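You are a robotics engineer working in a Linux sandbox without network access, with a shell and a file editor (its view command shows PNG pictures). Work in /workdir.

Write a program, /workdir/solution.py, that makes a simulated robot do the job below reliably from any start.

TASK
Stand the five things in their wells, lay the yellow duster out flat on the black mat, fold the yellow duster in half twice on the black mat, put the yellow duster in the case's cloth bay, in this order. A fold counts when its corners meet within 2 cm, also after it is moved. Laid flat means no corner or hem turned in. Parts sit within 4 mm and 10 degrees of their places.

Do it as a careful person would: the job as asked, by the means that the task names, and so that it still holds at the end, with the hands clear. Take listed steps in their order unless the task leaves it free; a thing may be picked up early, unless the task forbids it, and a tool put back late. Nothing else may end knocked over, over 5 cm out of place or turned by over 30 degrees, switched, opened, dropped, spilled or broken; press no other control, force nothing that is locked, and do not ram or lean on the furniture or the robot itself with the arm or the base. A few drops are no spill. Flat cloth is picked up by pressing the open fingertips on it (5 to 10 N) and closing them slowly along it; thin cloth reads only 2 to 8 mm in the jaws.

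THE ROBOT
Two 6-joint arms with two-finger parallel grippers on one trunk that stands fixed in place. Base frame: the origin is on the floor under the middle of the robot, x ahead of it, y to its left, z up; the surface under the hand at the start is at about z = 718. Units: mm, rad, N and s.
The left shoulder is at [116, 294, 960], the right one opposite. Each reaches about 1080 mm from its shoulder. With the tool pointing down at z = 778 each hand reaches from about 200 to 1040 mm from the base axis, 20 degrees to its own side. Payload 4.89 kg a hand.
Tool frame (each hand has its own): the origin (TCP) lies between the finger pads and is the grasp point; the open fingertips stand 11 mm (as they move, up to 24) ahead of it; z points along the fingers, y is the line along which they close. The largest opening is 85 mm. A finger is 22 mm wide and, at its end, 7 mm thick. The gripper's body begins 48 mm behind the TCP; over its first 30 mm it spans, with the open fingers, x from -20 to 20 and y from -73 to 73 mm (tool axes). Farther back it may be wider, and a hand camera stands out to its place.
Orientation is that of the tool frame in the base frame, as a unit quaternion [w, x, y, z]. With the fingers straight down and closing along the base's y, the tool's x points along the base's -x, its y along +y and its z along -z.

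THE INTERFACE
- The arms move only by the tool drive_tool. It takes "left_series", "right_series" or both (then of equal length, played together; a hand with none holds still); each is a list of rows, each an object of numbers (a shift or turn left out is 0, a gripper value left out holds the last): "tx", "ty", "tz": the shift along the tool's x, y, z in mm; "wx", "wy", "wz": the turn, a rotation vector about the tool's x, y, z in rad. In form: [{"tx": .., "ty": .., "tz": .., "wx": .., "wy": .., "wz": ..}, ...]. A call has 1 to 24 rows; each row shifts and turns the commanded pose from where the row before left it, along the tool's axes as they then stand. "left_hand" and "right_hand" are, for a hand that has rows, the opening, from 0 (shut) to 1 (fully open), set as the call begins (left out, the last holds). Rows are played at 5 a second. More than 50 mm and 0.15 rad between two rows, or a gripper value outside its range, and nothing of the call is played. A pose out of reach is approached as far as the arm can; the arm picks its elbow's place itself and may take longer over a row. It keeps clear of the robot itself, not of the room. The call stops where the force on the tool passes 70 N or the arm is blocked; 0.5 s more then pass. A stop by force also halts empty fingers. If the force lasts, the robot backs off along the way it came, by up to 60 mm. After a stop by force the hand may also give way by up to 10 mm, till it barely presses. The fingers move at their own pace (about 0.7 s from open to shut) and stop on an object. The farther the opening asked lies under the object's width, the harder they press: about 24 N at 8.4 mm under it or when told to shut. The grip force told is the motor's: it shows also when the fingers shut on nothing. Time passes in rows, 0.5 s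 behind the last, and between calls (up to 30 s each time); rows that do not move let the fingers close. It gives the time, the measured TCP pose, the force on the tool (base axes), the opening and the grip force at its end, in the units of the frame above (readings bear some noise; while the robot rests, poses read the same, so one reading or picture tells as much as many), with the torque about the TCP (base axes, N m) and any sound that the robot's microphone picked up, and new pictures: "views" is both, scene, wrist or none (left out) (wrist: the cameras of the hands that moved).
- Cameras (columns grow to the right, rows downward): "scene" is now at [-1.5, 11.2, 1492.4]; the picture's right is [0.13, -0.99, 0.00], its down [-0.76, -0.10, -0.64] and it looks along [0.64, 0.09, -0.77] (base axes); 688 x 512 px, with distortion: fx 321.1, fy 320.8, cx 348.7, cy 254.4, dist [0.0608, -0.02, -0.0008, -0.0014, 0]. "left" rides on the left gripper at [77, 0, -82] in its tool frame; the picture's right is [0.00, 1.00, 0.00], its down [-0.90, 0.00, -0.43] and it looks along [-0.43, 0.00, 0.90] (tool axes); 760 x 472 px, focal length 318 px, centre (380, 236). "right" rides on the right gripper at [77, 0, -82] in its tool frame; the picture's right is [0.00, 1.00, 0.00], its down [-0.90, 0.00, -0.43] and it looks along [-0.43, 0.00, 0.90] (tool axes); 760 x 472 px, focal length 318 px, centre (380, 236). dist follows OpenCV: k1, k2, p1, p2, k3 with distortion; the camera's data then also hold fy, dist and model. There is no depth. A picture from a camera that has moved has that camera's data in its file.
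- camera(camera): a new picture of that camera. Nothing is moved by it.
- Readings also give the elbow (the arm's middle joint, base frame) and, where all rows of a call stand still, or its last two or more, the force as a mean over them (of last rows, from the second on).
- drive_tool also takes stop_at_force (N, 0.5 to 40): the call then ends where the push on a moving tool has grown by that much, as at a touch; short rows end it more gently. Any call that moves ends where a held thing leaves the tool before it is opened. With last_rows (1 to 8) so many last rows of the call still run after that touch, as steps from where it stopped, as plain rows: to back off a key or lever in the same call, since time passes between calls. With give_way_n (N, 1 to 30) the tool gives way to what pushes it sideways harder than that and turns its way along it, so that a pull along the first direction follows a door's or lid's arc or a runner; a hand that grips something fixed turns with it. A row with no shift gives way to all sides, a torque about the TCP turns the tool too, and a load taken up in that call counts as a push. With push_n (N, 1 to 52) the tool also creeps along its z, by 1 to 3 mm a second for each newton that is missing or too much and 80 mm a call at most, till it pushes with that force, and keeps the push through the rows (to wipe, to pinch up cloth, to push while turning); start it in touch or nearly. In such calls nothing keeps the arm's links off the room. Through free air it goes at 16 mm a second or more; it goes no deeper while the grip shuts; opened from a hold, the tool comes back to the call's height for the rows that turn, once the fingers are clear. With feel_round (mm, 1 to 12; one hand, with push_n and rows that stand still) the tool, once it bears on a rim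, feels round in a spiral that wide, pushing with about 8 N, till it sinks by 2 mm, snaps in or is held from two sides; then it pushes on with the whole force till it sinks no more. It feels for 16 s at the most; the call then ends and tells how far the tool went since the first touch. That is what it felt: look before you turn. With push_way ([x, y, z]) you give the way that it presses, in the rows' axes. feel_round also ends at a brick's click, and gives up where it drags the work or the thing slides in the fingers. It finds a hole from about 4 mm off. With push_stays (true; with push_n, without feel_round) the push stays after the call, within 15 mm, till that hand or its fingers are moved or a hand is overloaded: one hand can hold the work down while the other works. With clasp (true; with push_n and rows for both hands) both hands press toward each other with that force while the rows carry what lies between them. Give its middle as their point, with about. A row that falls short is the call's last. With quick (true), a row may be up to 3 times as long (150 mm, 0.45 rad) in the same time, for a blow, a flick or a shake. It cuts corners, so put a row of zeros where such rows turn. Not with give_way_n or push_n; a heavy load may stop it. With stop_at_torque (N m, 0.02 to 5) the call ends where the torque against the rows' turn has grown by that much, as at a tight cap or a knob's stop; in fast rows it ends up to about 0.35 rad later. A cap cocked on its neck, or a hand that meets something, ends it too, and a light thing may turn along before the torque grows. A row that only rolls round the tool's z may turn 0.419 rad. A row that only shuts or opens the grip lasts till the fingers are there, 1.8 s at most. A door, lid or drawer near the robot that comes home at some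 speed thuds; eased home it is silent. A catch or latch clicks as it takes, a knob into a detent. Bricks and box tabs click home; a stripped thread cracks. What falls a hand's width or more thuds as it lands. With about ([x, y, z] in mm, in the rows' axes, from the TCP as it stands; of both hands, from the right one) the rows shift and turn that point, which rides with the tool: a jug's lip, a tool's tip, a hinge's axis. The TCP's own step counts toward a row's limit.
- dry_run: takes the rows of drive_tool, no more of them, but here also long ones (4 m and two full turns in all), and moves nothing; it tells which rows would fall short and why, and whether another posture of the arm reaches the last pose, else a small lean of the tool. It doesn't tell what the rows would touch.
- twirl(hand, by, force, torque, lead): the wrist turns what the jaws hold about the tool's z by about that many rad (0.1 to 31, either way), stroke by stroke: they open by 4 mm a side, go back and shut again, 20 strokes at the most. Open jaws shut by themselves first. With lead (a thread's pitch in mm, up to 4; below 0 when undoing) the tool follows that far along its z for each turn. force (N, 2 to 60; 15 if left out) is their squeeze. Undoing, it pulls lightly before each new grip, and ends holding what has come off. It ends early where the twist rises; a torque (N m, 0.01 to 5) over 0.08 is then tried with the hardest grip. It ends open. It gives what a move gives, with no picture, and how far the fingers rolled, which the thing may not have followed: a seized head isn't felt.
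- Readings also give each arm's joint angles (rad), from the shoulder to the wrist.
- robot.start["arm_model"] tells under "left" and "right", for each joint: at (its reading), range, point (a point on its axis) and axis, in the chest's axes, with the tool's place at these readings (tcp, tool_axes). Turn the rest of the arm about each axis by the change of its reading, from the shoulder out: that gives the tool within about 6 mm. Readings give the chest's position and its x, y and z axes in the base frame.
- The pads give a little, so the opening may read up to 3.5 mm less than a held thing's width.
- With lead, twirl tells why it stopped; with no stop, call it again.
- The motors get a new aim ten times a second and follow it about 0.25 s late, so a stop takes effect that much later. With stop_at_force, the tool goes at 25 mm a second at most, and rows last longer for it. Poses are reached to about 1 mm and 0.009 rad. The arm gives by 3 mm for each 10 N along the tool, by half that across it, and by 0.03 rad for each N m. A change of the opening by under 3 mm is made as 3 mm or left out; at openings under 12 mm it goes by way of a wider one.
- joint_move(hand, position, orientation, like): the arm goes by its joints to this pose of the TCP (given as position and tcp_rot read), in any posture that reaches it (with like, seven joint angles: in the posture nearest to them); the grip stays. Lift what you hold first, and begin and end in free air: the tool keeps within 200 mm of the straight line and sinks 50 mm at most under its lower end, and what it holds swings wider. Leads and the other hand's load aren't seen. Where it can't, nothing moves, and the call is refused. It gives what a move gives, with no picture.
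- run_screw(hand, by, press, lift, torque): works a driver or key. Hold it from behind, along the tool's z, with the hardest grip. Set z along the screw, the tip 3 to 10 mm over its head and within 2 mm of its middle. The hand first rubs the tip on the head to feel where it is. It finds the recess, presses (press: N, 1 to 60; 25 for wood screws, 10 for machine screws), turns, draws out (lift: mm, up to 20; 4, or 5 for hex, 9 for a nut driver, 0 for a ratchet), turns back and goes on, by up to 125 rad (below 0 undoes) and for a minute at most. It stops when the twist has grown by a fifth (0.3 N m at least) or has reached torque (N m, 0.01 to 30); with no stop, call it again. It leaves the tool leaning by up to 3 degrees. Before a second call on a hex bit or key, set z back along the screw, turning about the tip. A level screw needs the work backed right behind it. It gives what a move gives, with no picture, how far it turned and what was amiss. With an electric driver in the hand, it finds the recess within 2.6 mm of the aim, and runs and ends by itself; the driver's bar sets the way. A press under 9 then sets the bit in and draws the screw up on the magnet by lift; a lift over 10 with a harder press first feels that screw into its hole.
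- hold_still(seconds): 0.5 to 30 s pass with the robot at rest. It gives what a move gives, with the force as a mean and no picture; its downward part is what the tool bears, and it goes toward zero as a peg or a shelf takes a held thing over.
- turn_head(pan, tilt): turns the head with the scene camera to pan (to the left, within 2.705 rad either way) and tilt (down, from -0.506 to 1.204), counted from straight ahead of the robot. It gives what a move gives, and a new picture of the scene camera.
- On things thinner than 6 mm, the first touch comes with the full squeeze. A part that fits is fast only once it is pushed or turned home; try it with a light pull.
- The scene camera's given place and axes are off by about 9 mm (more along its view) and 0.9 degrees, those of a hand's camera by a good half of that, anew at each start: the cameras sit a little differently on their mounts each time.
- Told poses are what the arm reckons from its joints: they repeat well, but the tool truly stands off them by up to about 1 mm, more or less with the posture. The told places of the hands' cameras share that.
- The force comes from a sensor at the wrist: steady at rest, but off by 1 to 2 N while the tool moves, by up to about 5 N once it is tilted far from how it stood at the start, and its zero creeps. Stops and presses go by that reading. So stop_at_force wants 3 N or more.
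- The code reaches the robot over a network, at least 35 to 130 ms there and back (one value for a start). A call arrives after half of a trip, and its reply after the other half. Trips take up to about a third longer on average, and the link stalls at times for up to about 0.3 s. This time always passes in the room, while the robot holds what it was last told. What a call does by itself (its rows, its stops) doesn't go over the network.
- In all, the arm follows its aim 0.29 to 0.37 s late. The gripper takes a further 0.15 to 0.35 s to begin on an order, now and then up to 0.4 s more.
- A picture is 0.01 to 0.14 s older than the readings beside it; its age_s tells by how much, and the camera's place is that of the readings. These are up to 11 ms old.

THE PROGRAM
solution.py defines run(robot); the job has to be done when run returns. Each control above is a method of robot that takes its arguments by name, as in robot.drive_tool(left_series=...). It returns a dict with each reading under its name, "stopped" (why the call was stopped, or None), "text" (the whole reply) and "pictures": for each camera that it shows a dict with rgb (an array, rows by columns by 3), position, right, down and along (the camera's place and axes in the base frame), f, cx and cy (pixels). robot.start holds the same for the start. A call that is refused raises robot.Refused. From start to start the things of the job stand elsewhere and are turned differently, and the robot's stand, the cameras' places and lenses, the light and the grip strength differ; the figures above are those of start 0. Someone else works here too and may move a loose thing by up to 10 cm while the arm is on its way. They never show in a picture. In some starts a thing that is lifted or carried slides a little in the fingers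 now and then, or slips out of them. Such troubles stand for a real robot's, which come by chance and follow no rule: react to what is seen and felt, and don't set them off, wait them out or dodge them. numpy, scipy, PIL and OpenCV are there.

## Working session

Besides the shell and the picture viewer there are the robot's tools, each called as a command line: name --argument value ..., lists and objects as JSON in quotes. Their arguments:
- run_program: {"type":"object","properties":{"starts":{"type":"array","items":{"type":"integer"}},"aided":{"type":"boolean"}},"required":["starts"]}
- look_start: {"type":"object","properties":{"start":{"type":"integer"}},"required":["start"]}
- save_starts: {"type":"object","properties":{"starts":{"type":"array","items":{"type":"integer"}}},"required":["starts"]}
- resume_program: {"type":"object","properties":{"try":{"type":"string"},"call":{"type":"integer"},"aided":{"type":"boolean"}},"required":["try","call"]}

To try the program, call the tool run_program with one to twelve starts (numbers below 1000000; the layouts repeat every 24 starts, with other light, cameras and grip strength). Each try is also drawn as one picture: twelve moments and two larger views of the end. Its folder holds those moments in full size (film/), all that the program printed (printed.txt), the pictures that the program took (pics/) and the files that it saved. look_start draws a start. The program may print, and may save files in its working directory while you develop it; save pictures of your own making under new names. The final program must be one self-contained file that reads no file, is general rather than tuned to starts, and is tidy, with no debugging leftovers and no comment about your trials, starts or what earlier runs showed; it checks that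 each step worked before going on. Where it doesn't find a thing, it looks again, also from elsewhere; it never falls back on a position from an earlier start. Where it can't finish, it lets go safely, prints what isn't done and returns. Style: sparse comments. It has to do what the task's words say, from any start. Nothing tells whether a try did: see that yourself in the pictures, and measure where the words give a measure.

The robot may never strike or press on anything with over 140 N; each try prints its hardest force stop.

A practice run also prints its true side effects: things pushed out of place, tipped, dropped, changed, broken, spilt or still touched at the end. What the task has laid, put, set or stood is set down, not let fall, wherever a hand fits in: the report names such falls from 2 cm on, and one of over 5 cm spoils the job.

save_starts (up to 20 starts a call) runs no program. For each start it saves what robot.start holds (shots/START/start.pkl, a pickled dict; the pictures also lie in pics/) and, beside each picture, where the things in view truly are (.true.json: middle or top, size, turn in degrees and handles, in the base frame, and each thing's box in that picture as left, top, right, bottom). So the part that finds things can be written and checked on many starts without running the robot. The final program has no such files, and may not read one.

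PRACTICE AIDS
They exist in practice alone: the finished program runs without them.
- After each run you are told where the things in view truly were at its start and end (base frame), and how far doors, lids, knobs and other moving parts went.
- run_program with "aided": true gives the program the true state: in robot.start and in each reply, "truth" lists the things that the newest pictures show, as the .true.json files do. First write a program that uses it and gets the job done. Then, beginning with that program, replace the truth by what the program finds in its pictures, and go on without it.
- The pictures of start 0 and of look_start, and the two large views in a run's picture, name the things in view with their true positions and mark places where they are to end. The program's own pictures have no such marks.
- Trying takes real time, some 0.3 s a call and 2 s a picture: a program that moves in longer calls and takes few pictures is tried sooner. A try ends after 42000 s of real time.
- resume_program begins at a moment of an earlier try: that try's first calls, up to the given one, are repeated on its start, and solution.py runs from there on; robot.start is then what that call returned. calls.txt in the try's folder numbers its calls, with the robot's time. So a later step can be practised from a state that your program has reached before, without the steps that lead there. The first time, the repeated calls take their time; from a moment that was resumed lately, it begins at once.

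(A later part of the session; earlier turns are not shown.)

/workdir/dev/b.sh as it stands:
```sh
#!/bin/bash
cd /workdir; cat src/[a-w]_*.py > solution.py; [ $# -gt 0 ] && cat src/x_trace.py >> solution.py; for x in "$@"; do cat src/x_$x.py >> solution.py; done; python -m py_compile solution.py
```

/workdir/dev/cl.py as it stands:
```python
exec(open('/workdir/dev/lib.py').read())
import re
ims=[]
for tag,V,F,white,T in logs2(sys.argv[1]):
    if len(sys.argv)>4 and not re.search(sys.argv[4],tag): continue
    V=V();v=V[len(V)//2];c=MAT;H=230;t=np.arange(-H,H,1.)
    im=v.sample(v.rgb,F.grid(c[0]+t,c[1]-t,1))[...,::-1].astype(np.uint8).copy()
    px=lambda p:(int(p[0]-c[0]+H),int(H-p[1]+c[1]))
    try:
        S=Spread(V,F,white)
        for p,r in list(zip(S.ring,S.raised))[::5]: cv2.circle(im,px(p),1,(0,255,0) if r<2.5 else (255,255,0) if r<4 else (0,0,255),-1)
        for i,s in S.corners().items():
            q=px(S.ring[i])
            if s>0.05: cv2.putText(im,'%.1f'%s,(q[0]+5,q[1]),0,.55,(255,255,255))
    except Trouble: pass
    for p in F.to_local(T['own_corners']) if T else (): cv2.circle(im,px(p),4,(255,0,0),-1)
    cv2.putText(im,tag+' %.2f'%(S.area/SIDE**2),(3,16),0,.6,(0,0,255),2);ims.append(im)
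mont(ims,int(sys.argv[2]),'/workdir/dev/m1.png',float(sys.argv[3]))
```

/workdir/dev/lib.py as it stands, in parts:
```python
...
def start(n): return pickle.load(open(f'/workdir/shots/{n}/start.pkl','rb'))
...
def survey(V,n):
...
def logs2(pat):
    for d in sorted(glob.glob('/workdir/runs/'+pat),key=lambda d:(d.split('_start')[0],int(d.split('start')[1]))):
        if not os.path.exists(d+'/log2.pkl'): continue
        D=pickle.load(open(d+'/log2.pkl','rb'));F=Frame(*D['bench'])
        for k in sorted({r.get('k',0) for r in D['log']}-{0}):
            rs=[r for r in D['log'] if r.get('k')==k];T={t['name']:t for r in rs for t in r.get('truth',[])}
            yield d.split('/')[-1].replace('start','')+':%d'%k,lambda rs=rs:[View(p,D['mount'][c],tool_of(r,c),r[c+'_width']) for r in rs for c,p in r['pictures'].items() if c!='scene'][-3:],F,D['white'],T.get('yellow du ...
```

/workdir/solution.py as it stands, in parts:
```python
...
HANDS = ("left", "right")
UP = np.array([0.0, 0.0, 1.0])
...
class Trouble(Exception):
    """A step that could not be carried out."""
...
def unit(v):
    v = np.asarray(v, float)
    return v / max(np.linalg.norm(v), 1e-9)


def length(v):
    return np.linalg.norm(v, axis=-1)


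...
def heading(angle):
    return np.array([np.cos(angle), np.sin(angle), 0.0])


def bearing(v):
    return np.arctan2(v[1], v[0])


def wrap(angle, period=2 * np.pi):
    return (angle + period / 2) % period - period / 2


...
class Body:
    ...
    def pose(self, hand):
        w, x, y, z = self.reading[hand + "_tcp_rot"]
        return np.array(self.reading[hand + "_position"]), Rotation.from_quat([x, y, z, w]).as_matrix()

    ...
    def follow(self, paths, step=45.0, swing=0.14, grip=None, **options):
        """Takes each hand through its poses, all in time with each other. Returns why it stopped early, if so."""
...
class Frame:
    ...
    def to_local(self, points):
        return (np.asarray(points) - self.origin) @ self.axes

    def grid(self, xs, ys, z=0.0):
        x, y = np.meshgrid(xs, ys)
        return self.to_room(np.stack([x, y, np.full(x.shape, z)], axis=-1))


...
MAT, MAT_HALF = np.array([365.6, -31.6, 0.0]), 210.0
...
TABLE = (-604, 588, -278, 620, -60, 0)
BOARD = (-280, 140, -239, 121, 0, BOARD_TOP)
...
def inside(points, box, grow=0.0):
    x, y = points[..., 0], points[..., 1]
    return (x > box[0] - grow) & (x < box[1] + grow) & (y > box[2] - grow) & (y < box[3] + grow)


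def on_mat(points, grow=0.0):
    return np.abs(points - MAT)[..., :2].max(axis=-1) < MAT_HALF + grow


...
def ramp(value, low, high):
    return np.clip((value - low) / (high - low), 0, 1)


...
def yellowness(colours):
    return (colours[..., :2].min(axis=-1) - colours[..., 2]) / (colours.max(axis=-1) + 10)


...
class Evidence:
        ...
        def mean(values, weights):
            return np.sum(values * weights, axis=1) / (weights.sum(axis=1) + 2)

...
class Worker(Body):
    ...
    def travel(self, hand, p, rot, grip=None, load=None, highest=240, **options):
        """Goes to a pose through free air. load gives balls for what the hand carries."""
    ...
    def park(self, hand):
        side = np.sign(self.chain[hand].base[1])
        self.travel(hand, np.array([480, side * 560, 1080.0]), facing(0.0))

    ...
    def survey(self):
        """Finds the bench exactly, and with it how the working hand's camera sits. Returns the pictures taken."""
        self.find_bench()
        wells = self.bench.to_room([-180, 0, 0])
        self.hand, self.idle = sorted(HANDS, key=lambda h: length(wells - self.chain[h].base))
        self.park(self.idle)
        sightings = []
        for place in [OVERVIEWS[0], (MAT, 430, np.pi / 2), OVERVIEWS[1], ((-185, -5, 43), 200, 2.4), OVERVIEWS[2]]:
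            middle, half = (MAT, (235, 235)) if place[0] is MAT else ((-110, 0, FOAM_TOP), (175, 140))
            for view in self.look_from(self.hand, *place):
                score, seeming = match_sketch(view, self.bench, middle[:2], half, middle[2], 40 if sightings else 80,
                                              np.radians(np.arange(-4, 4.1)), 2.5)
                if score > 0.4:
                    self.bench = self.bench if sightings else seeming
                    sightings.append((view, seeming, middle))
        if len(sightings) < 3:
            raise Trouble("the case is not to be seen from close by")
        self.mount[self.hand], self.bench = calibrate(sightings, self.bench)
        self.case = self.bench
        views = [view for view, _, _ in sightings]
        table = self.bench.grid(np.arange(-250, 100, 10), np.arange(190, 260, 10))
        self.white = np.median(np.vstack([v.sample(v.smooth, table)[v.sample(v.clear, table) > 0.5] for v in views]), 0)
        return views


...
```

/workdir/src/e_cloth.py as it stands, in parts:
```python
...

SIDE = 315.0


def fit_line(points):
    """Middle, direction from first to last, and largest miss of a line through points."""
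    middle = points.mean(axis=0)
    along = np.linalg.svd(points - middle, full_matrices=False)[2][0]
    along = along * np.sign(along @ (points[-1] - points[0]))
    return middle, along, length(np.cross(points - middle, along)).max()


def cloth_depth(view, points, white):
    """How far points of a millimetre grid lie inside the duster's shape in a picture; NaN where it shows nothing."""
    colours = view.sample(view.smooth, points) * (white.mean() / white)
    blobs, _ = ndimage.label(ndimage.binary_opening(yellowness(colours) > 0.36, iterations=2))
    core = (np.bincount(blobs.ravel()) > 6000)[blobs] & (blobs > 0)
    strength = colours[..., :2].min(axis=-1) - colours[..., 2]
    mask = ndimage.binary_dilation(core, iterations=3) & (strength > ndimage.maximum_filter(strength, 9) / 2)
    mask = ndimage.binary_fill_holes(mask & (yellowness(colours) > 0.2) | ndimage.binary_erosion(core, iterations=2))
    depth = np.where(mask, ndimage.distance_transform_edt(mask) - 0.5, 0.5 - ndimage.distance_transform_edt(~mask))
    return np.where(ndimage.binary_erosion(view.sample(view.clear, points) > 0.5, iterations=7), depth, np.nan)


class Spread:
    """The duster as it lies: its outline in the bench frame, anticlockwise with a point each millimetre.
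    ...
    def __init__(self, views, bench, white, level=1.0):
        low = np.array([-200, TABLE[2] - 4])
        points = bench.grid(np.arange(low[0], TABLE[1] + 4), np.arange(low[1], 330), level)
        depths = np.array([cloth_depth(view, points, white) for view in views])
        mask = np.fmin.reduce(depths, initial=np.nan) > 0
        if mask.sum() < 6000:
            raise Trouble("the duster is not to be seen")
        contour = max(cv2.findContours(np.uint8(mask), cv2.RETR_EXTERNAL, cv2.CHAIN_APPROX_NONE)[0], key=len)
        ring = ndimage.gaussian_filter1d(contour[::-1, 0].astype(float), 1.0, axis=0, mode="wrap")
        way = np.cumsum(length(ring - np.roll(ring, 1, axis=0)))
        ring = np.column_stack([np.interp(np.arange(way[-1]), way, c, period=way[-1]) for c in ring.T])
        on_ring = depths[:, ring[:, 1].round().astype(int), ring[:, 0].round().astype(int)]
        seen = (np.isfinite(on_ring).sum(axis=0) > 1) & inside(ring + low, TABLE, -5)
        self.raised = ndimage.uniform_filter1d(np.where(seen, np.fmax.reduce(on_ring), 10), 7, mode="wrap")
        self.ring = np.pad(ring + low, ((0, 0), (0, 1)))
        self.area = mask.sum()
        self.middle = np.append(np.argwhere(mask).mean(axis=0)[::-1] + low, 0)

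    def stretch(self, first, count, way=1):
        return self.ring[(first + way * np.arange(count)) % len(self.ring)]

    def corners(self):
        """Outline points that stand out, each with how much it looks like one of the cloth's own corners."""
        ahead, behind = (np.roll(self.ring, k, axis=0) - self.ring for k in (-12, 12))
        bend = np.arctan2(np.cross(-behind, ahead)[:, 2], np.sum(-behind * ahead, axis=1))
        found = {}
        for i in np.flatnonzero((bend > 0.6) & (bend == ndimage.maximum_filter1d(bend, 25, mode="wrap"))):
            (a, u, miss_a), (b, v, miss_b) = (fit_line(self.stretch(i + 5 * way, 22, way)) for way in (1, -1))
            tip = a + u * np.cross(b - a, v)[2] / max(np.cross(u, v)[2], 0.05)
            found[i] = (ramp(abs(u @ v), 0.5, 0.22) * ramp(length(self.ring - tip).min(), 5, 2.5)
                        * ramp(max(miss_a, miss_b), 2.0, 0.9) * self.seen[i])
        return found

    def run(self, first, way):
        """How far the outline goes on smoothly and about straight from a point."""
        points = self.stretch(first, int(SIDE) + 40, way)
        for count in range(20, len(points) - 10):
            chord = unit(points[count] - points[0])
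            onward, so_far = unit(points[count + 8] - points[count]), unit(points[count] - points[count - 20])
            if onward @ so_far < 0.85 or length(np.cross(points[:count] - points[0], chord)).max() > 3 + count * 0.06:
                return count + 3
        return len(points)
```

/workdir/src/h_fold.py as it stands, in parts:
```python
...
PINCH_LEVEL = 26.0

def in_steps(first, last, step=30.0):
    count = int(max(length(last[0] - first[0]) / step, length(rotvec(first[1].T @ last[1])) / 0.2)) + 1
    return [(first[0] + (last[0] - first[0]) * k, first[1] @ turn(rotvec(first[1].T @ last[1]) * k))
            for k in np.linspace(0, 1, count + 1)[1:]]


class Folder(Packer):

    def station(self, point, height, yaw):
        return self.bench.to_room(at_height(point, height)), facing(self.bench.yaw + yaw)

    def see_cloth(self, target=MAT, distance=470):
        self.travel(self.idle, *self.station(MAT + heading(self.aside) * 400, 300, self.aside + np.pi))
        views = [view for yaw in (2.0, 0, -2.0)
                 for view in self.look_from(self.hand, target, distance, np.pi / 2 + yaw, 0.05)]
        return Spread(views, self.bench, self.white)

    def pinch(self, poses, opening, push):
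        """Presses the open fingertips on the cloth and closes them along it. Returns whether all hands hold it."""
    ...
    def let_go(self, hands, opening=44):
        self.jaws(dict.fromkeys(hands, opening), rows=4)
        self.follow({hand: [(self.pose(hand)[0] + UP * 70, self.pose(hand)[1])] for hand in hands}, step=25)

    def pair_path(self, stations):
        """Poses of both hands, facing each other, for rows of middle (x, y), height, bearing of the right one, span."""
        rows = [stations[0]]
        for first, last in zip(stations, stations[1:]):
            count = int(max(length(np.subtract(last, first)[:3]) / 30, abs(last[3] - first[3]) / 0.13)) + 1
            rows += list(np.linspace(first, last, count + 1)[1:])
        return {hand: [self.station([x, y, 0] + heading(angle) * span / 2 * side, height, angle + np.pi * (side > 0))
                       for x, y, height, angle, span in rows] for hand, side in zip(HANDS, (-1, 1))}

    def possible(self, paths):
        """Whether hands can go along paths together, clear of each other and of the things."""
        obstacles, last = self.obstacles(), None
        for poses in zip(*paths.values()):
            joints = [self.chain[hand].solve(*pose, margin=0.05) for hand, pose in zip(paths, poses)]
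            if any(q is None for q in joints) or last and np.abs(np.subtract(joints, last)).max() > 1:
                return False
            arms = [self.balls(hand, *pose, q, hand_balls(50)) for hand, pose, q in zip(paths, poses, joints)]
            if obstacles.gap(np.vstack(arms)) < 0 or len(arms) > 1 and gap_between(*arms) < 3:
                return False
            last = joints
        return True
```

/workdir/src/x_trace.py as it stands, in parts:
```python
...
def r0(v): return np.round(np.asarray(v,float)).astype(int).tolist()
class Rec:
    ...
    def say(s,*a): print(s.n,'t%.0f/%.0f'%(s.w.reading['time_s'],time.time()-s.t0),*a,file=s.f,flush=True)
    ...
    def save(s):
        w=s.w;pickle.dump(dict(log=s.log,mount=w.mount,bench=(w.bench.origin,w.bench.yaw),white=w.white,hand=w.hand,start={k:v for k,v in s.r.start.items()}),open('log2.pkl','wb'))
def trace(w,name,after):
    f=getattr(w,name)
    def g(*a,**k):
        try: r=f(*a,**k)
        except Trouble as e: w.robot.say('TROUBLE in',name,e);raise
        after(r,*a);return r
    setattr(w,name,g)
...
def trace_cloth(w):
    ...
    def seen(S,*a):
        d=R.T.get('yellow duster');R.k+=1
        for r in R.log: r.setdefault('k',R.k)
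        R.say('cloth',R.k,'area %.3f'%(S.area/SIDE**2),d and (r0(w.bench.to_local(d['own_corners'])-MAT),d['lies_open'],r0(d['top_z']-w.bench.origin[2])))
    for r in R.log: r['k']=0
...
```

run_program --starts '[0,1,2,3,16,22]' --aided true

```text
start 0: the program ran to its end; ended at 104 s after 49 calls; force stops 0; side effects: none; picture: runs/023_start0/film.png
truly, at the start (base frame, mm): brass slide middle [732.0, 296.0, 760.0], turned -53.0 degrees; fret paste tin middle [839.0, 545.0, 750.0], turned -25.0 degrees; pocket tuner middle [684.0, 355.0, 753.0], turned -10.0 degrees; gloss cleaner bottle middle [836.0, 437.0, 772.0], turned -57.0 degrees; string oil bottle middle [755.0, 453.0, 764.0], turned 154.0 degrees; yellow duster middle [658.0, 19.0, 735.0], its own corners [[586.0, -24.0, 719.0], [665.0, 39.0, 719.0], [799.0, 54.0, 719.0], [643.0, -82.0, 719.0]], 31% lying open; case's cloth bay top [895.0, 266.0, 735.0], turned -131.0 degrees
truly, at the end (base frame, mm): brass slide middle [732.0, 296.0, 760.0], turned -53.0 degrees; pocket tuner middle [684.0, 355.0, 753.0], turned -10.0 degrees; yellow duster middle [621.0, 31.0, 724.0], its own corners [[570.0, -76.0, 719.0], [525.0, -139.0, 719.0], [588.0, -15.0, 719.0], [787.0, 148.0, 719.0]], 42% lying open; black mat top [631.0, 11.0, 718.0], turned 49.0 degrees; case's cloth bay top [895.0, 266.0, 735.0], turned -131.0 degrees; coiled lead middle [923.0, -248.0, 1278.0], turned -131.0 degrees

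start 1: the program ran to its end; ended at 102 s after 48 calls; force stops 0; side effects: none; picture: runs/023_start1/film.png
truly, at the start (base frame, mm): brass slide middle [921.0, 581.0, 752.0], turned 139.0 degrees; fret paste tin middle [671.0, 387.0, 749.0], turned -62.0 degrees; pocket tuner middle [992.0, 571.0, 757.0], turned -122.0 degrees; gloss cleaner bottle middle [768.0, 341.0, 777.0], turned -168.0 degrees; string oil bottle middle [937.0, 476.0, 768.0], turned 126.0 degrees; yellow duster middle [596.0, 69.0, 739.0], its own corners [[538.0, 1.0, 723.0], [576.0, 108.0, 725.0], [702.0, 145.0, 723.0], [600.0, -1.0, 723.0]], 30% lying open; black mat top [602.0, 47.0, 722.0], turned 39.0 degrees; case's cloth bay top [908.0, 249.0, 739.0], turned -141.0 degrees; coiled lead middle [841.0, -261.0, 1282.0], turned -141.0 degrees; coiled lead middle [833.0, -395.0, 1132.0], turned -51.0 degrees
truly, at the end (base frame, mm): fret paste tin middle [671.0, 387.0, 749.0], turned -62.0 degrees; gloss cleaner bottle middle [768.0, 341.0, 777.0], turned -168.0 degrees; string oil bottle middle [937.0, 476.0, 768.0], turned 126.0 degrees; yellow duster middle [617.0, 49.0, 727.0], its own corners [[605.0, 67.0, 723.0], [500.0, -105.0, 726.0], [486.0, -21.0, 723.0], [690.0, 127.0, 723.0]], 48% lying open; black mat top [602.0, 47.0, 722.0], turned 39.0 degrees; case's cloth bay top [908.0, 249.0, 739.0], turned -141.0 degrees; coiled lead middle [841.0, -261.0, 1282.0], turned -141.0 degrees

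start 2: the program ran to its end; ended at 104 s after 48 calls; force stops 0; side effects: none; picture: runs/023_start2/film.png
truly, at the start (base frame, mm): brass slide middle [949.0, 495.0, 759.0], turned -7.0 degrees; fret paste tin middle [803.0, 415.0, 745.0], turned 176.0 degrees; pocket tuner middle [753.0, 314.0, 752.0], turned 135.0 degrees; gloss cleaner bottle middle [906.0, 399.0, 772.0], turned 31.0 degrees; string oil bottle middle [697.0, 288.0, 763.0], turned 66.0 degrees; yellow duster middle [620.0, -84.0, 737.0], its own corners [[546.0, -145.0, 718.0], [625.0, -89.0, 720.0], [736.0, -47.0, 718.0], [612.0, -183.0, 718.0]], 30% lying open; black mat top [598.0, -58.0, 717.0], turned 41.0 degrees; case's cloth bay top [894.0, 159.0, 734.0], turned -139.0 degrees; coiled lead middle [852.0, -488.0, 1127.0], turned -49.0 degrees; coiled lead middle [853.0, -354.0, 1277.0], turned -139.0 degrees
truly, at the end (base frame, mm): pocket tuner middle [753.0, 314.0, 752.0], turned 135.0 degrees; string oil bottle middle [697.0, 288.0, 763.0], turned 66.0 degrees; yellow duster middle [603.0, -46.0, 724.0], its own corners [[608.0, -182.0, 727.0], [409.0, -128.0, 718.0], [579.0, -59.0, 719.0], [773.0, 56.0, 718.0]], 47% lying open; black mat top [598.0, -58.0, 717.0], turned 41.0 degrees; case's cloth bay top [894.0, 159.0, 734.0], turned -139.0 degrees; coiled lead middle [853.0, -354.0, 1277.0], turned -139.0 degrees
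truly, parts that move: cassette winder crank turns from 0 (shut) to 360 (open) degrees: -0 at the start, -0 to -0 on the way, -0 at the end

start 3: the program ran to its end; ended at 79 s after 38 calls; force stops 0; side effects: none; picture: runs/023_start3/film.png
truly, at the start (base frame, mm): brass slide middle [689.0, 355.0, 770.0], turned -118.0 degrees; fret paste tin middle [970.0, 596.0, 760.0], turned -28.0 degrees; pocket tuner middle [846.0, 573.0, 751.0], turned 56.0 degrees; gloss cleaner bottle middle [758.0, 390.0, 783.0], turned 141.0 degrees; string oil bottle middle [879.0, 515.0, 774.0], turned 148.0 degrees; yellow duster middle [682.0, 50.0, 745.0], its own corners [[615.0, 13.0, 729.0], [692.0, 54.0, 730.0], [806.0, 79.0, 729.0], [676.0, -57.0, 729.0]], 32% lying open; black mat top [655.0, 33.0, 728.0], turned 47.0 degrees; case's cloth bay top [926.0, 280.0, 745.0], turned -133.0 degrees
truly, at the end (base frame, mm): brass slide middle [689.0, 355.0, 770.0], turned -118.0 degrees; fret paste tin middle [970.0, 596.0, 760.0], turned -28.0 degrees; pocket tuner middle [846.0, 573.0, 751.0], turned 56.0 degrees; gloss cleaner bottle middle [758.0, 390.0, 783.0], turned 141.0 degrees; string oil bottle middle [879.0, 515.0, 774.0], turned 148.0 degrees; yellow duster middle [683.0, 112.0, 742.0], its own corners [[586.0, -20.0, 733.0], [749.0, 193.0, 730.0], [613.0, 39.0, 730.0], [807.0, 152.0, 729.0]], 26% lying open; black mat top [655.0, 33.0, 728.0], turned 47.0 degrees; case's cloth bay top [926.0, 280.0, 745.0], turned -133.0 degrees; care case job board middle [931.0, 370.0, 734.0], turned -133.0 degrees; care case middle [974.0, 331.0, 756.0], turned -133.0 degrees
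truly, parts that move: cassette winder crank turns from 0 (shut) to 360 (open) degrees: -0 at the start, -0 to -0 on the way, -0 at the end
Traceback (most recent call last):
  File "solution.py", line 1481, in run
    S=w.see_cloth()
  File "solution.py", line 1445, in g
    try: r=f(*a,**k)
           ~^^^^^^^^
  File "solution.py", line 1382, in see_cloth
    self.travel(self.idle, *self.station(MAT + heading(self.aside) * 400, 300, self.aside + np.pi))
    ~~~~~~~~~~~^^^^^^^^^^^^^^^^^^^^^^^^^^^^^^^^^^^^^^^^^^^^^^^^^^^^^^^^^^^^^^^^^^^^^^^^^^^^^^^^^^^^
  File "solution.py", line 995, in travel
    raise Trouble(f"there is no free way for the {hand} hand")
<run_path>.Trouble: there is no free way for the right hand

start 16: the program ran to its end; ended at 102 s after 49 calls; force stops 0; side effects: none; picture: runs/023_start16/film.png
truly, at the start (base frame, mm): brass slide middle [789.0, 414.0, 750.0], turned -124.0 degrees; fret paste tin middle [735.0, 351.0, 745.0], turned -43.0 degrees; pocket tuner middle [912.0, 479.0, 743.0], turned 135.0 degrees; gloss cleaner bottle middle [708.0, 253.0, 774.0], turned -57.0 degrees; string oil bottle middle [719.0, 167.0, 766.0], turned 33.0 degrees; yellow duster middle [589.0, -147.0, 737.0], its own corners [[527.0, -193.0, 721.0], [599.0, -130.0, 721.0], [705.0, -99.0, 721.0], [565.0, -218.0, 722.0]], 28% lying open; black mat top [605.0, -132.0, 720.0], turned 48.0 degrees; case's cloth bay top [875.0, 115.0, 737.0], turned -132.0 degrees
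truly, at the end (base frame, mm): gloss cleaner bottle middle [708.0, 253.0, 774.0], turned -57.0 degrees; string oil bottle middle [719.0, 167.0, 766.0], turned 33.0 degrees; yellow duster middle [606.0, -109.0, 726.0], its own corners [[640.0, -257.0, 725.0], [394.0, -157.0, 721.0], [619.0, -172.0, 722.0], [770.0, 20.0, 732.0]], 50% lying open; black mat top [605.0, -132.0, 720.0], turned 48.0 degrees; case's cloth bay top [875.0, 115.0, 737.0], turned -132.0 degrees; coiled lead middle [890.0, -399.0, 1280.0], turned -132.0 degrees
truly, parts that move: cassette winder crank turns from 0 (shut) to 360 (open) degrees: -0 at the start, -0 to -0 on the way, -0 at the end

start 22: the program ran to its end; ended at 86 s after 39 calls; force stops 0; side effects: none; picture: runs/023_start22/film.png
truly, at the start (base frame, mm): brass slide middle [817.0, 674.0, 752.0], turned 73.0 degrees; fret paste tin middle [695.0, 428.0, 754.0], turned 113.0 degrees; pocket tuner middle [922.0, 660.0, 757.0], turned 13.0 degrees; gloss cleaner bottle middle [778.0, 503.0, 777.0], turned 126.0 degrees; string oil bottle middle [822.0, 705.0, 736.0], turned 55.0 degrees; yellow duster middle [580.0, 124.0, 741.0], its own corners [[522.0, 68.0, 723.0], [581.0, 135.0, 725.0], [696.0, 190.0, 723.0], [562.0, 54.0, 723.0]], 29% lying open; black mat top [595.0, 128.0, 722.0], turned 45.0 degrees; case's cloth bay top [876.0, 363.0, 739.0], turned -135.0 degrees; coiled lead middle [874.0, -285.0, 1132.0], turned -45.0 degrees; coiled lead middle [867.0, -151.0, 1282.0], turned -135.0 degrees
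truly, at the end (base frame, mm): brass slide middle [817.0, 674.0, 752.0], turned 73.0 degrees; fret paste tin middle [695.0, 428.0, 754.0], turned 113.0 degrees; pocket tuner middle [922.0, 660.0, 757.0], turned 13.0 degrees; gloss cleaner bottle middle [778.0, 503.0, 777.0], turned 126.0 degrees; string oil bottle middle [822.0, 705.0, 736.0], turned 55.0 degrees; yellow duster middle [577.0, 130.0, 729.0], its own corners [[536.0, 205.0, 723.0], [474.0, -1.0, 736.0], [465.0, 44.0, 723.0], [688.0, 165.0, 725.0]], 40% lying open; black mat top [595.0, 128.0, 722.0], turned 45.0 degrees; case's cloth bay top [876.0, 363.0, 739.0], turned -135.0 degrees; care case job board middle [884.0, 453.0, 728.0], turned -135.0 degrees; care case middle [925.0, 412.0, 750.0], turned -135.0 degrees
Traceback (most recent call last):
  File "solution.py", line 1481, in run
    S=w.see_cloth()
  File "solution.py", line 1445, in g
    try: r=f(*a,**k)
           ~^^^^^^^^
  File "solution.py", line 1382, in see_cloth
    self.travel(self.idle, *self.station(MAT + heading(self.aside) * 400, 300, self.aside + np.pi))
    ~~~~~~~~~~~^^^^^^^^^^^^^^^^^^^^^^^^^^^^^^^^^^^^^^^^^^^^^^^^^^^^^^^^^^^^^^^^^^^^^^^^^^^^^^^^^^^^
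  File "solution.py", line 995, in travel
    raise Trouble(f"there is no free way for the {hand} hand")
<run_path>.Trouble: there is no free way for the right hand
```

```bash
cd /workdir && cat runs/023_*/trace.txt | grep -v "cloth 1" | cut -c1-170; python dev/cl.py '023_*' 4 0.7
```

```text
33 t66/62 pinch True [('r', [24, 79, 26], 2.3)]
49 t104/136 cloth 2 area 0.394 ([[106, 11, 1], [183, 18, 1], [48, -16, 1], [-206, 28, 1]], 0.42, 31)
49 t104/136 end
33 t65/70 pinch True [('r', [-8, 36, 27], 2.4)]
48 t102/135 cloth 2 area 0.461 ([[-15, -13, 1], [174, 56, 4], [133, -18, 1], [-119, -7, 1]], 0.48, 25)
48 t102/135 end
33 t64/68 pinch True [('r', [55, 43, 26], 2.8)]
49 t102/139 cloth 2 area 0.469 ([[68, 110, 6], [160, -140, 2], [20, 37, 3], [-224, 19, 13]], 0.5, 31)
49 t102/139 end
33 t67/65 pinch True [('r', [33, 102, 26], 2.2)]
48 t104/134 cloth 2 area 0.436 ([[74, 98, 11], [188, -74, 2], [15, -13, 3], [-207, 29, 2]], 0.47, 28)
48 t104/134 end
33 t68/71 pinch True [('r', [39, 40, 26], 2.1)]
39 t86/127 TROUBLE in see_cloth there is no free way for the right hand
39 t86/127 end
33 t62/58    STOP row 1 (right hand): the held thing left the tool; the comma [0.0, 0.1, 0.0] [0.6, -0.4, -0.1] [-0.3, 1.1, 1.3]
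33 t64/58 pinch True [('r', [13, 80, 26], 2.4)]
38 t79/107 TROUBLE in see_cloth there is no free way for the right hand
38 t79/107 endTraceback (most recent call last):
  File "/workdir/dev/cl.py", line 12, in <module>
    for i,s in S.corners().items():
               ~~~~~~~~~^^
  File "/tmp/_src.py", line 907, in corners
    * ramp(max(miss_a, miss_b), 2.0, 0.9) * self.seen[i])
                                            ^^^^^^^^^
AttributeError: 'Spread' object has no attribute 'seen'
```

View /workdir/dev/m1.png

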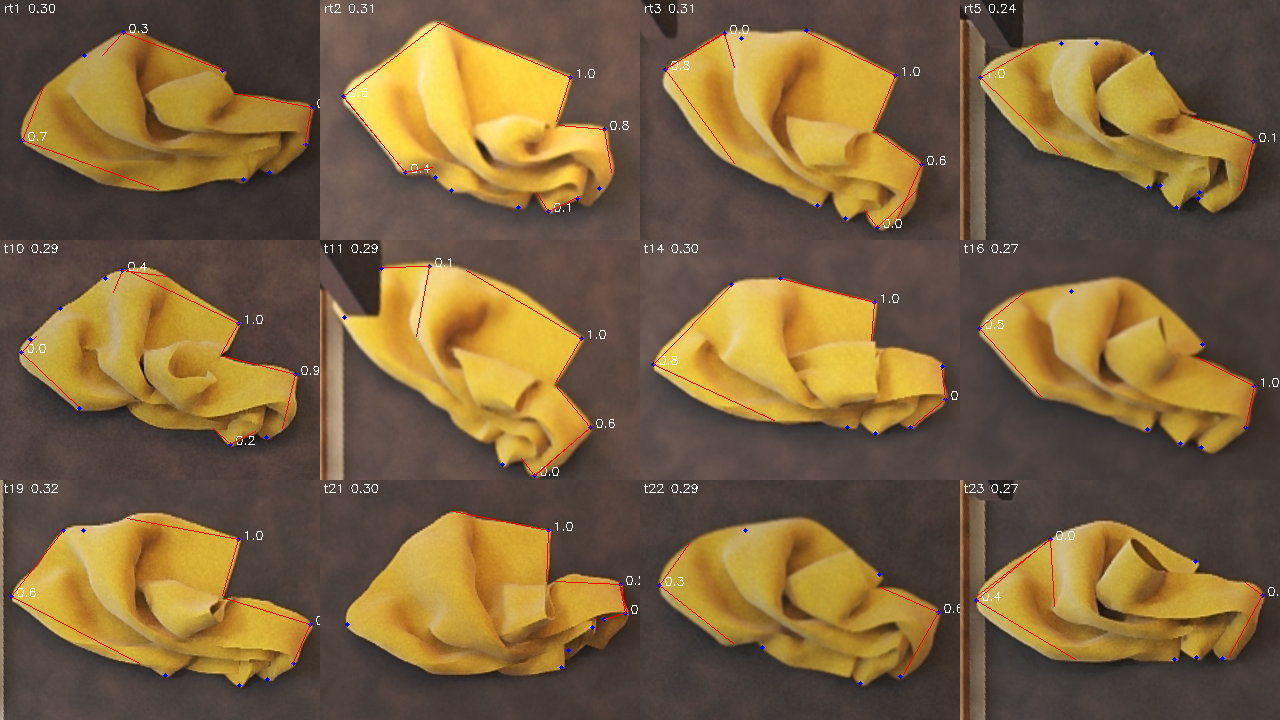

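```bash
cd /workdir && sed -i 's/ \* self.seen\[i\])/)/' src/e_cloth.py; python dev/cl.py '023_*' 4 0.7; python - <<'E'
import pickle
for n in (0,1,2,3,16,22):
    D=pickle.load(open(f'/workdir/runs/023_start{n}/log2.pkl','rb'));print(n,[r.get('k') for r in D['log']])
E
```

```text
0 [0, 0, 0, 0, 0, 1, 1, 1, 2, 2, 2]
1 [0, 0, 0, 0, 0, 1, 1, 1, 2, 2, 2]
2 [0, 0, 0, 0, 0, 1, 1, 1, 2, 2, 2]
3 [0, 0, 0, 0, 0, 1, 1, 1]
16 [0, 0, 0, 0, 0, 1, 1, 1, 2, 2, 2]
22 [0, 0, 0, 0, 0, 1, 1, 1]
```

View /workdir/dev/m1.png

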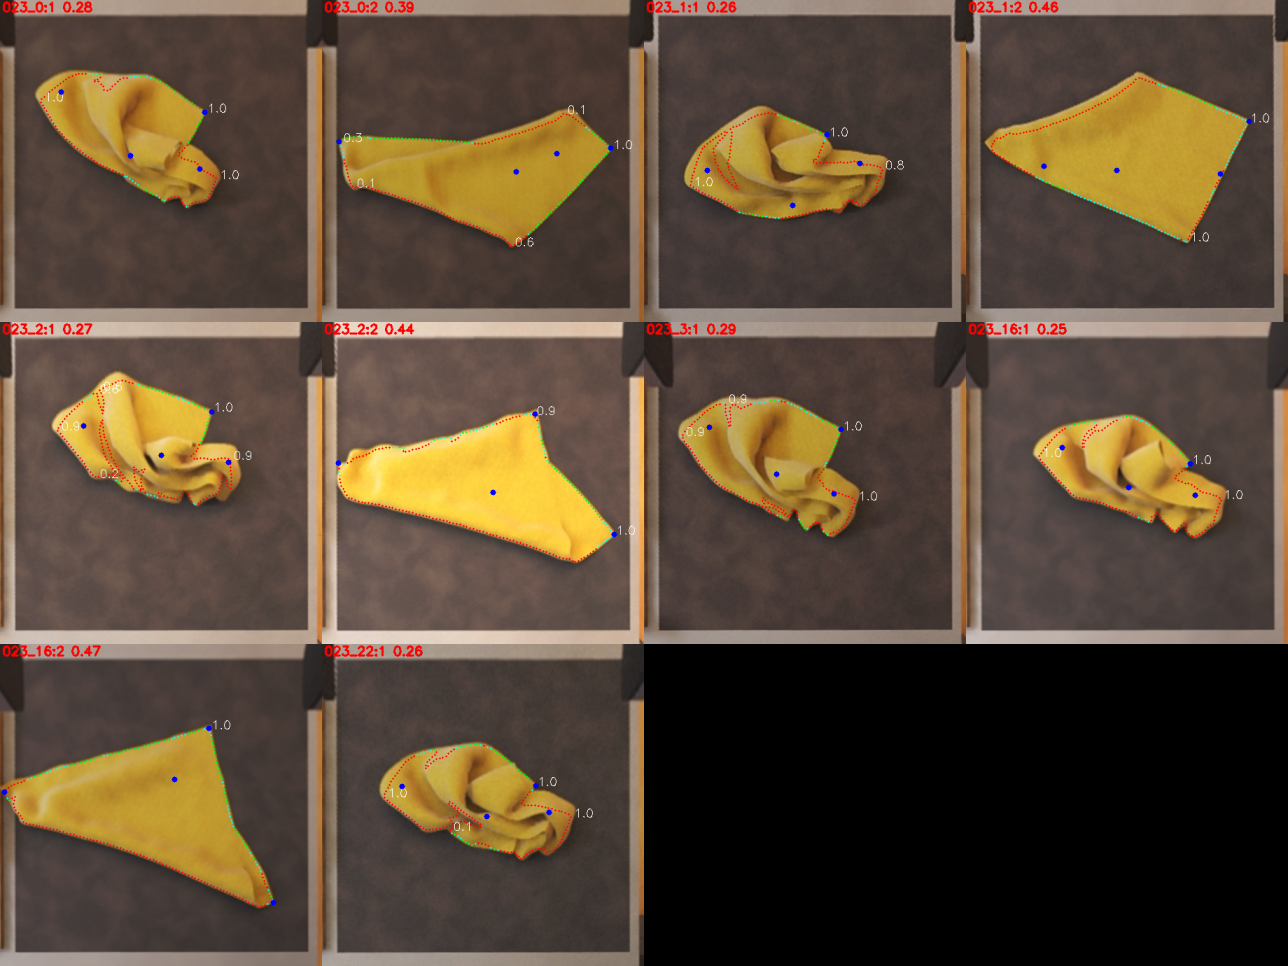

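```bash
cd /workdir && python - <<'E'
s=open('src/e_cloth.py').read()
s=s.replace('''def cloth_depth(view, points, white):''','''def cloth_depth(view, points, white, least):''')
s=s.replace('''    blobs, _ = ndimage.label(ndimage.binary_opening(yellowness(colours) > 0.36, iterations=2))
''','''    blobs, _ = ndimage.label(ndimage.binary_opening(yellowness(colours) > least, np.ones((3, 3))))
''')
s=s.replace('''    mask = ndimage.binary_dilation(core, iterations=3) & (strength > ndimage.maximum_filter(strength, 9) / 2)
    mask = ndimage.binary_fill_holes(mask & (yellowness(colours) > 0.2) | ndimage.binary_erosion(core, iterations=2))
''','''    mask = core & (strength > ndimage.maximum_filter(strength, 9) / 2)
    mask = ndimage.binary_fill_holes(mask | ndimage.binary_erosion(core, iterations=3))
''')
s=s.replace('''        points = bench.grid(np.arange(low[0], TABLE[1] + 4), np.arange(low[1], 330), level)
        depths = np.array([cloth_depth(view, points, white) for view in views])
''','''        points = bench.grid(np.arange(low[0], TABLE[1] - 6), np.arange(low[1], 330), level)
        least = np.where(inside(bench.to_local(points), BOARD, 10), 0.4, 0.15)
        depths = np.array([cloth_depth(view, points, white, least) for view in views])
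''').replace("TABLE[2] - 4]","TABLE[2] + 6]").replace("TABLE, -5)","TABLE, -9)")
s=s.replace('''                        * ramp(max(miss_a, miss_b), 2.0, 0.9))
''','''                        * ramp(max(miss_a, miss_b), 2.0, 0.9) * ramp(np.roll(self.raised, 20 - i)[:41].mean(), 6, 3))
''')
i=s.index("    def run(self")
s=s[:i]+'''    def holds(self):
        """Places to pinch a hem: outline index, direction there, and whether a corner is just behind or ahead."""
        size, corners = len(self.ring), [i for i, likeness in self.corners().items() if likeness > 0.5]
        for i in range(0, size, 3):
            _, along, miss = fit_line(self.stretch(i - 12, 25))
            offsets = wrap(np.array(corners) - i, size)
            if miss < 1.5 and np.roll(self.raised, 10 - i)[:21].mean() < 3.5 and np.all(np.abs(offsets) >= MARGIN):
                yield i, along, [np.any(np.abs(offsets - side * MARGIN) < 4) for side in (-1, 1)]

    def pairs(self):
        """Pairs of holds on one hem, with how much of the cloth they would spread."""
        for first, last in itertools.permutations(list(self.holds()), 2):
            count = (last[0] - first[0]) % len(self.ring)
            if 96 <= count <= SIDE - 2 * MARGIN + 6:
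                points = self.stretch(first[0], count)
                chord = unit(points[-1] - points[0])
                raised = np.mean(np.roll(self.raised, -first[0])[:count] > 4)
                if min(chord @ first[1], chord @ last[1]) > 0.9 and fit_line(points)[2] < 0.05 * count:
                    yield count * (1 - raised / 2) + 50 * first[2][0] + 50 * last[2][1], first, last

    def square(self):
        """Corners of the four straight sides that fit the outline best, and how far the outline strays from them."""
        box = np.pad(cv2.boxPoints(cv2.minAreaRect(np.float32(self.ring[:, :2]))), ((0, 0), (0, 1))).astype(float)
        ends = np.sort([length(self.ring - corner).argmin() for corner in box])
        counts = (np.roll(ends, -1) - ends) % len(self.ring)
        if counts.min() < 60:
            return box, np.inf
        lines = [fit_line(self.stretch(i + 8, count - 16)) for i, count in zip(ends, counts)]
        corners = np.array([crossing(*lines[k][:2], lines[k - 1][0], -lines[k - 1][1]) for k in range(4)])
        return corners, max([miss for _, _, miss in lines] + [length(self.ring - corner).min() for corner in corners])

    def is_flat(self):
        corners, stray = self.square()
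        return stray < 7 and length(corners - np.roll(corners, 1, axis=0)).min() > SIDE - 11 and on_mat(corners).all()
'''
s=s.replace("tip = a + u * np.cross(b - a, v)[2] / max(np.cross(u, v)[2], 0.05)","tip = crossing(a, u, b, v)")
s=s.replace('''def cloth_depth''','''def crossing(a, u, b, v):
    return a + u * np.cross(b - a, v)[2] / max(np.cross(u, v)[2], 0.05)


def cloth_depth''')
s=s.replace("SIDE = 315.0\n","SIDE = 315.0\n# A pinch leaves a crease, which would curl a corner if it were any nearer to it.\nMARGIN = 30\n")
open('src/e_cloth.py','w').write(s)

s=open('src/h_fold.py').read()
i=s.index("def in_steps");j=s.index("class Folder")
s=s[:i].rstrip()+'''
# Distance from the mat's middle and height of the hands as they draw the hanging duster down onto the mat.
SWEEP = [(290, 370), (270, 280), (190, 160), (70, 80), (-135, 38)]


'''+s[j:]
s=s.replace('''        self.travel(self.idle, *self.station(MAT + heading(self.aside) * 400, 300, self.aside + np.pi))
''','''        self.park(self.idle)
''')
i=s.index("    def pair_path");j=s.index("    def possible")
s=s[:i]+'''    def paths(self, stations, sides):
        """Poses of hands that face each other along a line, for rows of its middle (x, y), height, bearing and span.

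        sides tells at which end of the line each hand is.
        """
        rows = [stations[0]]
        for first, last in zip(stations, stations[1:]):
            count = int(length(np.subtract(last, first)[:3]) / 30 + abs(last[3] - first[3]) / 0.2) + 1
            rows += list(np.linspace(first, last, count + 1)[1:])
        return {hand: [self.station([x, y, 0] + heading(angle) * span / 2 * side, height, angle + np.pi * (side > 0))
                       for x, y, height, angle, span in rows] for hand, side in sides.items()}

'''+s[j:]
s=s.replace('''            arms = [self''','''            if any(length((p - self.chain[hand].base)[:2]) < 260 or p[0] < 210 for hand, (p, _) in zip(paths, poses)):
                return False
            arms = [self''')
s+='''
    def carry(self, paths, opening, push):
        """Pinches the cloth where the paths begin and lets go where they end. Returns whether the grip held."""
        for hand in set(HANDS) - set(paths):
            self.park(hand)
        held = self.pinch({hand: path[0] for hand, path in paths.items()}, opening, push)
        if held:
            held = not self.follow({hand: path[1:] for hand, path in paths.items()})
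        self.let_go(list(paths))
        return held

    def sweeps(self, spread, first, last):
        """Paths that lift the duster by two holds on a hem, or by one, and draw it out over the mat."""
        a, b = (spread.ring[i] + np.cross(UP, along) * 15 for i, along, _ in (first, last))
        span = length(b - a)
        angle = bearing(b - a if span else first[1])
        aside = (SIDE / 2 - MARGIN - span / 2) * (int(last[2][1]) - int(first[2][0])) if span else 0
        top = np.hypot(SIDE - 15, SIDE - MARGIN - span) + 60
        teams = [dict(zip(HANDS, sides)) for sides in ((-1, 1), (1, -1))] if span else [
            {hand: side} for hand in HANDS for side in (-1, 1)]
        ends = [angle + wrap(k * np.pi / 2 - angle) for k in (-1, 0, 2)]
        for end, sides in itertools.product(sorted(ends, key=lambda end: abs(end - angle)), teams):
            sweep = [(MAT + heading(end) * aside + heading(end + np.pi / 2) * out)[:2] for out, _ in SWEEP]
            stations = [(*(a + b)[:2] / 2, PINCH_LEVEL, angle, span), (*(a + b)[:2] / 2, 70, angle, span),
                        (*(spread.middle + MAT)[:2] / 2, top - 20, angle, span), (*sweep[0], top, end, span)]
            yield self.paths(stations + [(*p, height, end, span) for p, (_, height) in zip(sweep, SWEEP)][1:], sides)

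    def flatten(self):
        """Lifts and draws out the duster by the longest hem that shows, until it lies flat."""
        chance = np.random.default_rng(0)
        for _ in range(12):
            spread = self.see_cloth()
            if spread.is_flat():
                return spread
            choices = list(spread.pairs()) + [(40 + 30 * any(hold[2]), hold, hold) for hold in spread.holds()]
            choices += [(length(spread.ring[i] - spread.middle) / 8, *[(i, fit_line(spread.stretch(i - 12, 25))[1],
                                                                        [False, False])] * 2)
                        for i in range(0, len(spread.ring), 20)]
            choices.sort(key=lambda choice: -choice[0] - chance.random() * 3)
            plans = (paths for _, first, last in choices for paths in self.sweeps(spread, first, last))
            paths = next(filter(self.possible, plans), None)
            if paths is None:
                raise Trouble("the duster is out of reach")
            self.carry(paths, 50, 6)
        raise Trouble("the duster won't lie flat")
'''
open('src/h_fold.py','w').write(s)
s=open('src/x_trace.py').read()
s=s.replace("'area %.3f'%(S.area/SIDE**2),","'area %.3f stray %.1f'%(S.area/SIDE**2,S.square()[1]),r0(length(S.square()[0]-np.roll(S.square()[0],1,0))),")
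s+='''    trace(w,'carry',lambda r,P,*a:R.say('carry',r,[(h[0],r0(w.bench.to_local(w.pose(h)[0])-MAT),r0(length((w.pose(h)[0]-P[h][-1][0])[:2]))) for h in P]))
'''
open('src/x_trace.py','w').write(s)
E
cat > src/x_c2.py <<'E'
def run(robot):
    R=robot=Rec(robot);w=robot.w=Folder(robot)
    try:
        w.survey();trace_cloth(w)
        w.flatten()
    except Exception: print(traceback.format_exc()[-200:])
    robot.say('end');robot.save()
E
dev/b.sh c2;  sed -i 's/for _ in range(12):/for _ in range(6):/' solution.py; cat > dev/t15.py <<'E'
exec(open('/workdir/dev/lib.py').read())
class R: pass
for tag,V,F,white,T in logs2('023_*'):
    r=R();r.start=start(int(tag[4:].split(':')[0]));w=Folder(r);w.bench=w.case=F;t0=time.time()
    S=Spread(V(),F,white);w.see_cloth=lambda:S
    def carry(P,*a): print(tag,{h:(F.to_local(p[0][0])-MAT,F.to_local(p[-1][0])-MAT) for h,p in P.items()},round(time.time()-t0));raise Trouble
    w.carry=carry
    try: w.flatten()
    except Trouble as e: pass
E
python dev/t15.py | sed 's/array//g;s/\.[0-9]*//g;s/ //g'
```

```text
023_0:1{'left':(([35,48,26]),([0,135,38]))}1
023_0:2{'left':(([-175,19,26]),([-127,135,38])),'right':(([-21,11,26]),([26,135,38]))}1
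023_1:1{'left':(([-76,-61,26]),([-135,0,38]))}0
023_1:2{'left':(([-57,-38,26]),([-135,0,38]))}1
023_2:1{'right':(([48,76,26]),([-0,-135,38]))}1
023_2:2{'left':(([-125,35,26]),([-67,135,38])),'right':(([6,64,26]),([67,135,38]))}1
023_3:1{'left':(([13,78,26]),([0,135,38]))}0
023_16:1{'left':(([5,78,26]),([-0,135,38]))}0
023_16:2{'left':(([-180,24,26]),([-103,135,38])),'right':(([42,87,26]),([127,135,38]))}1
023_22:1{'left':(([-17,71,26]),([0,135,38]))}0
```

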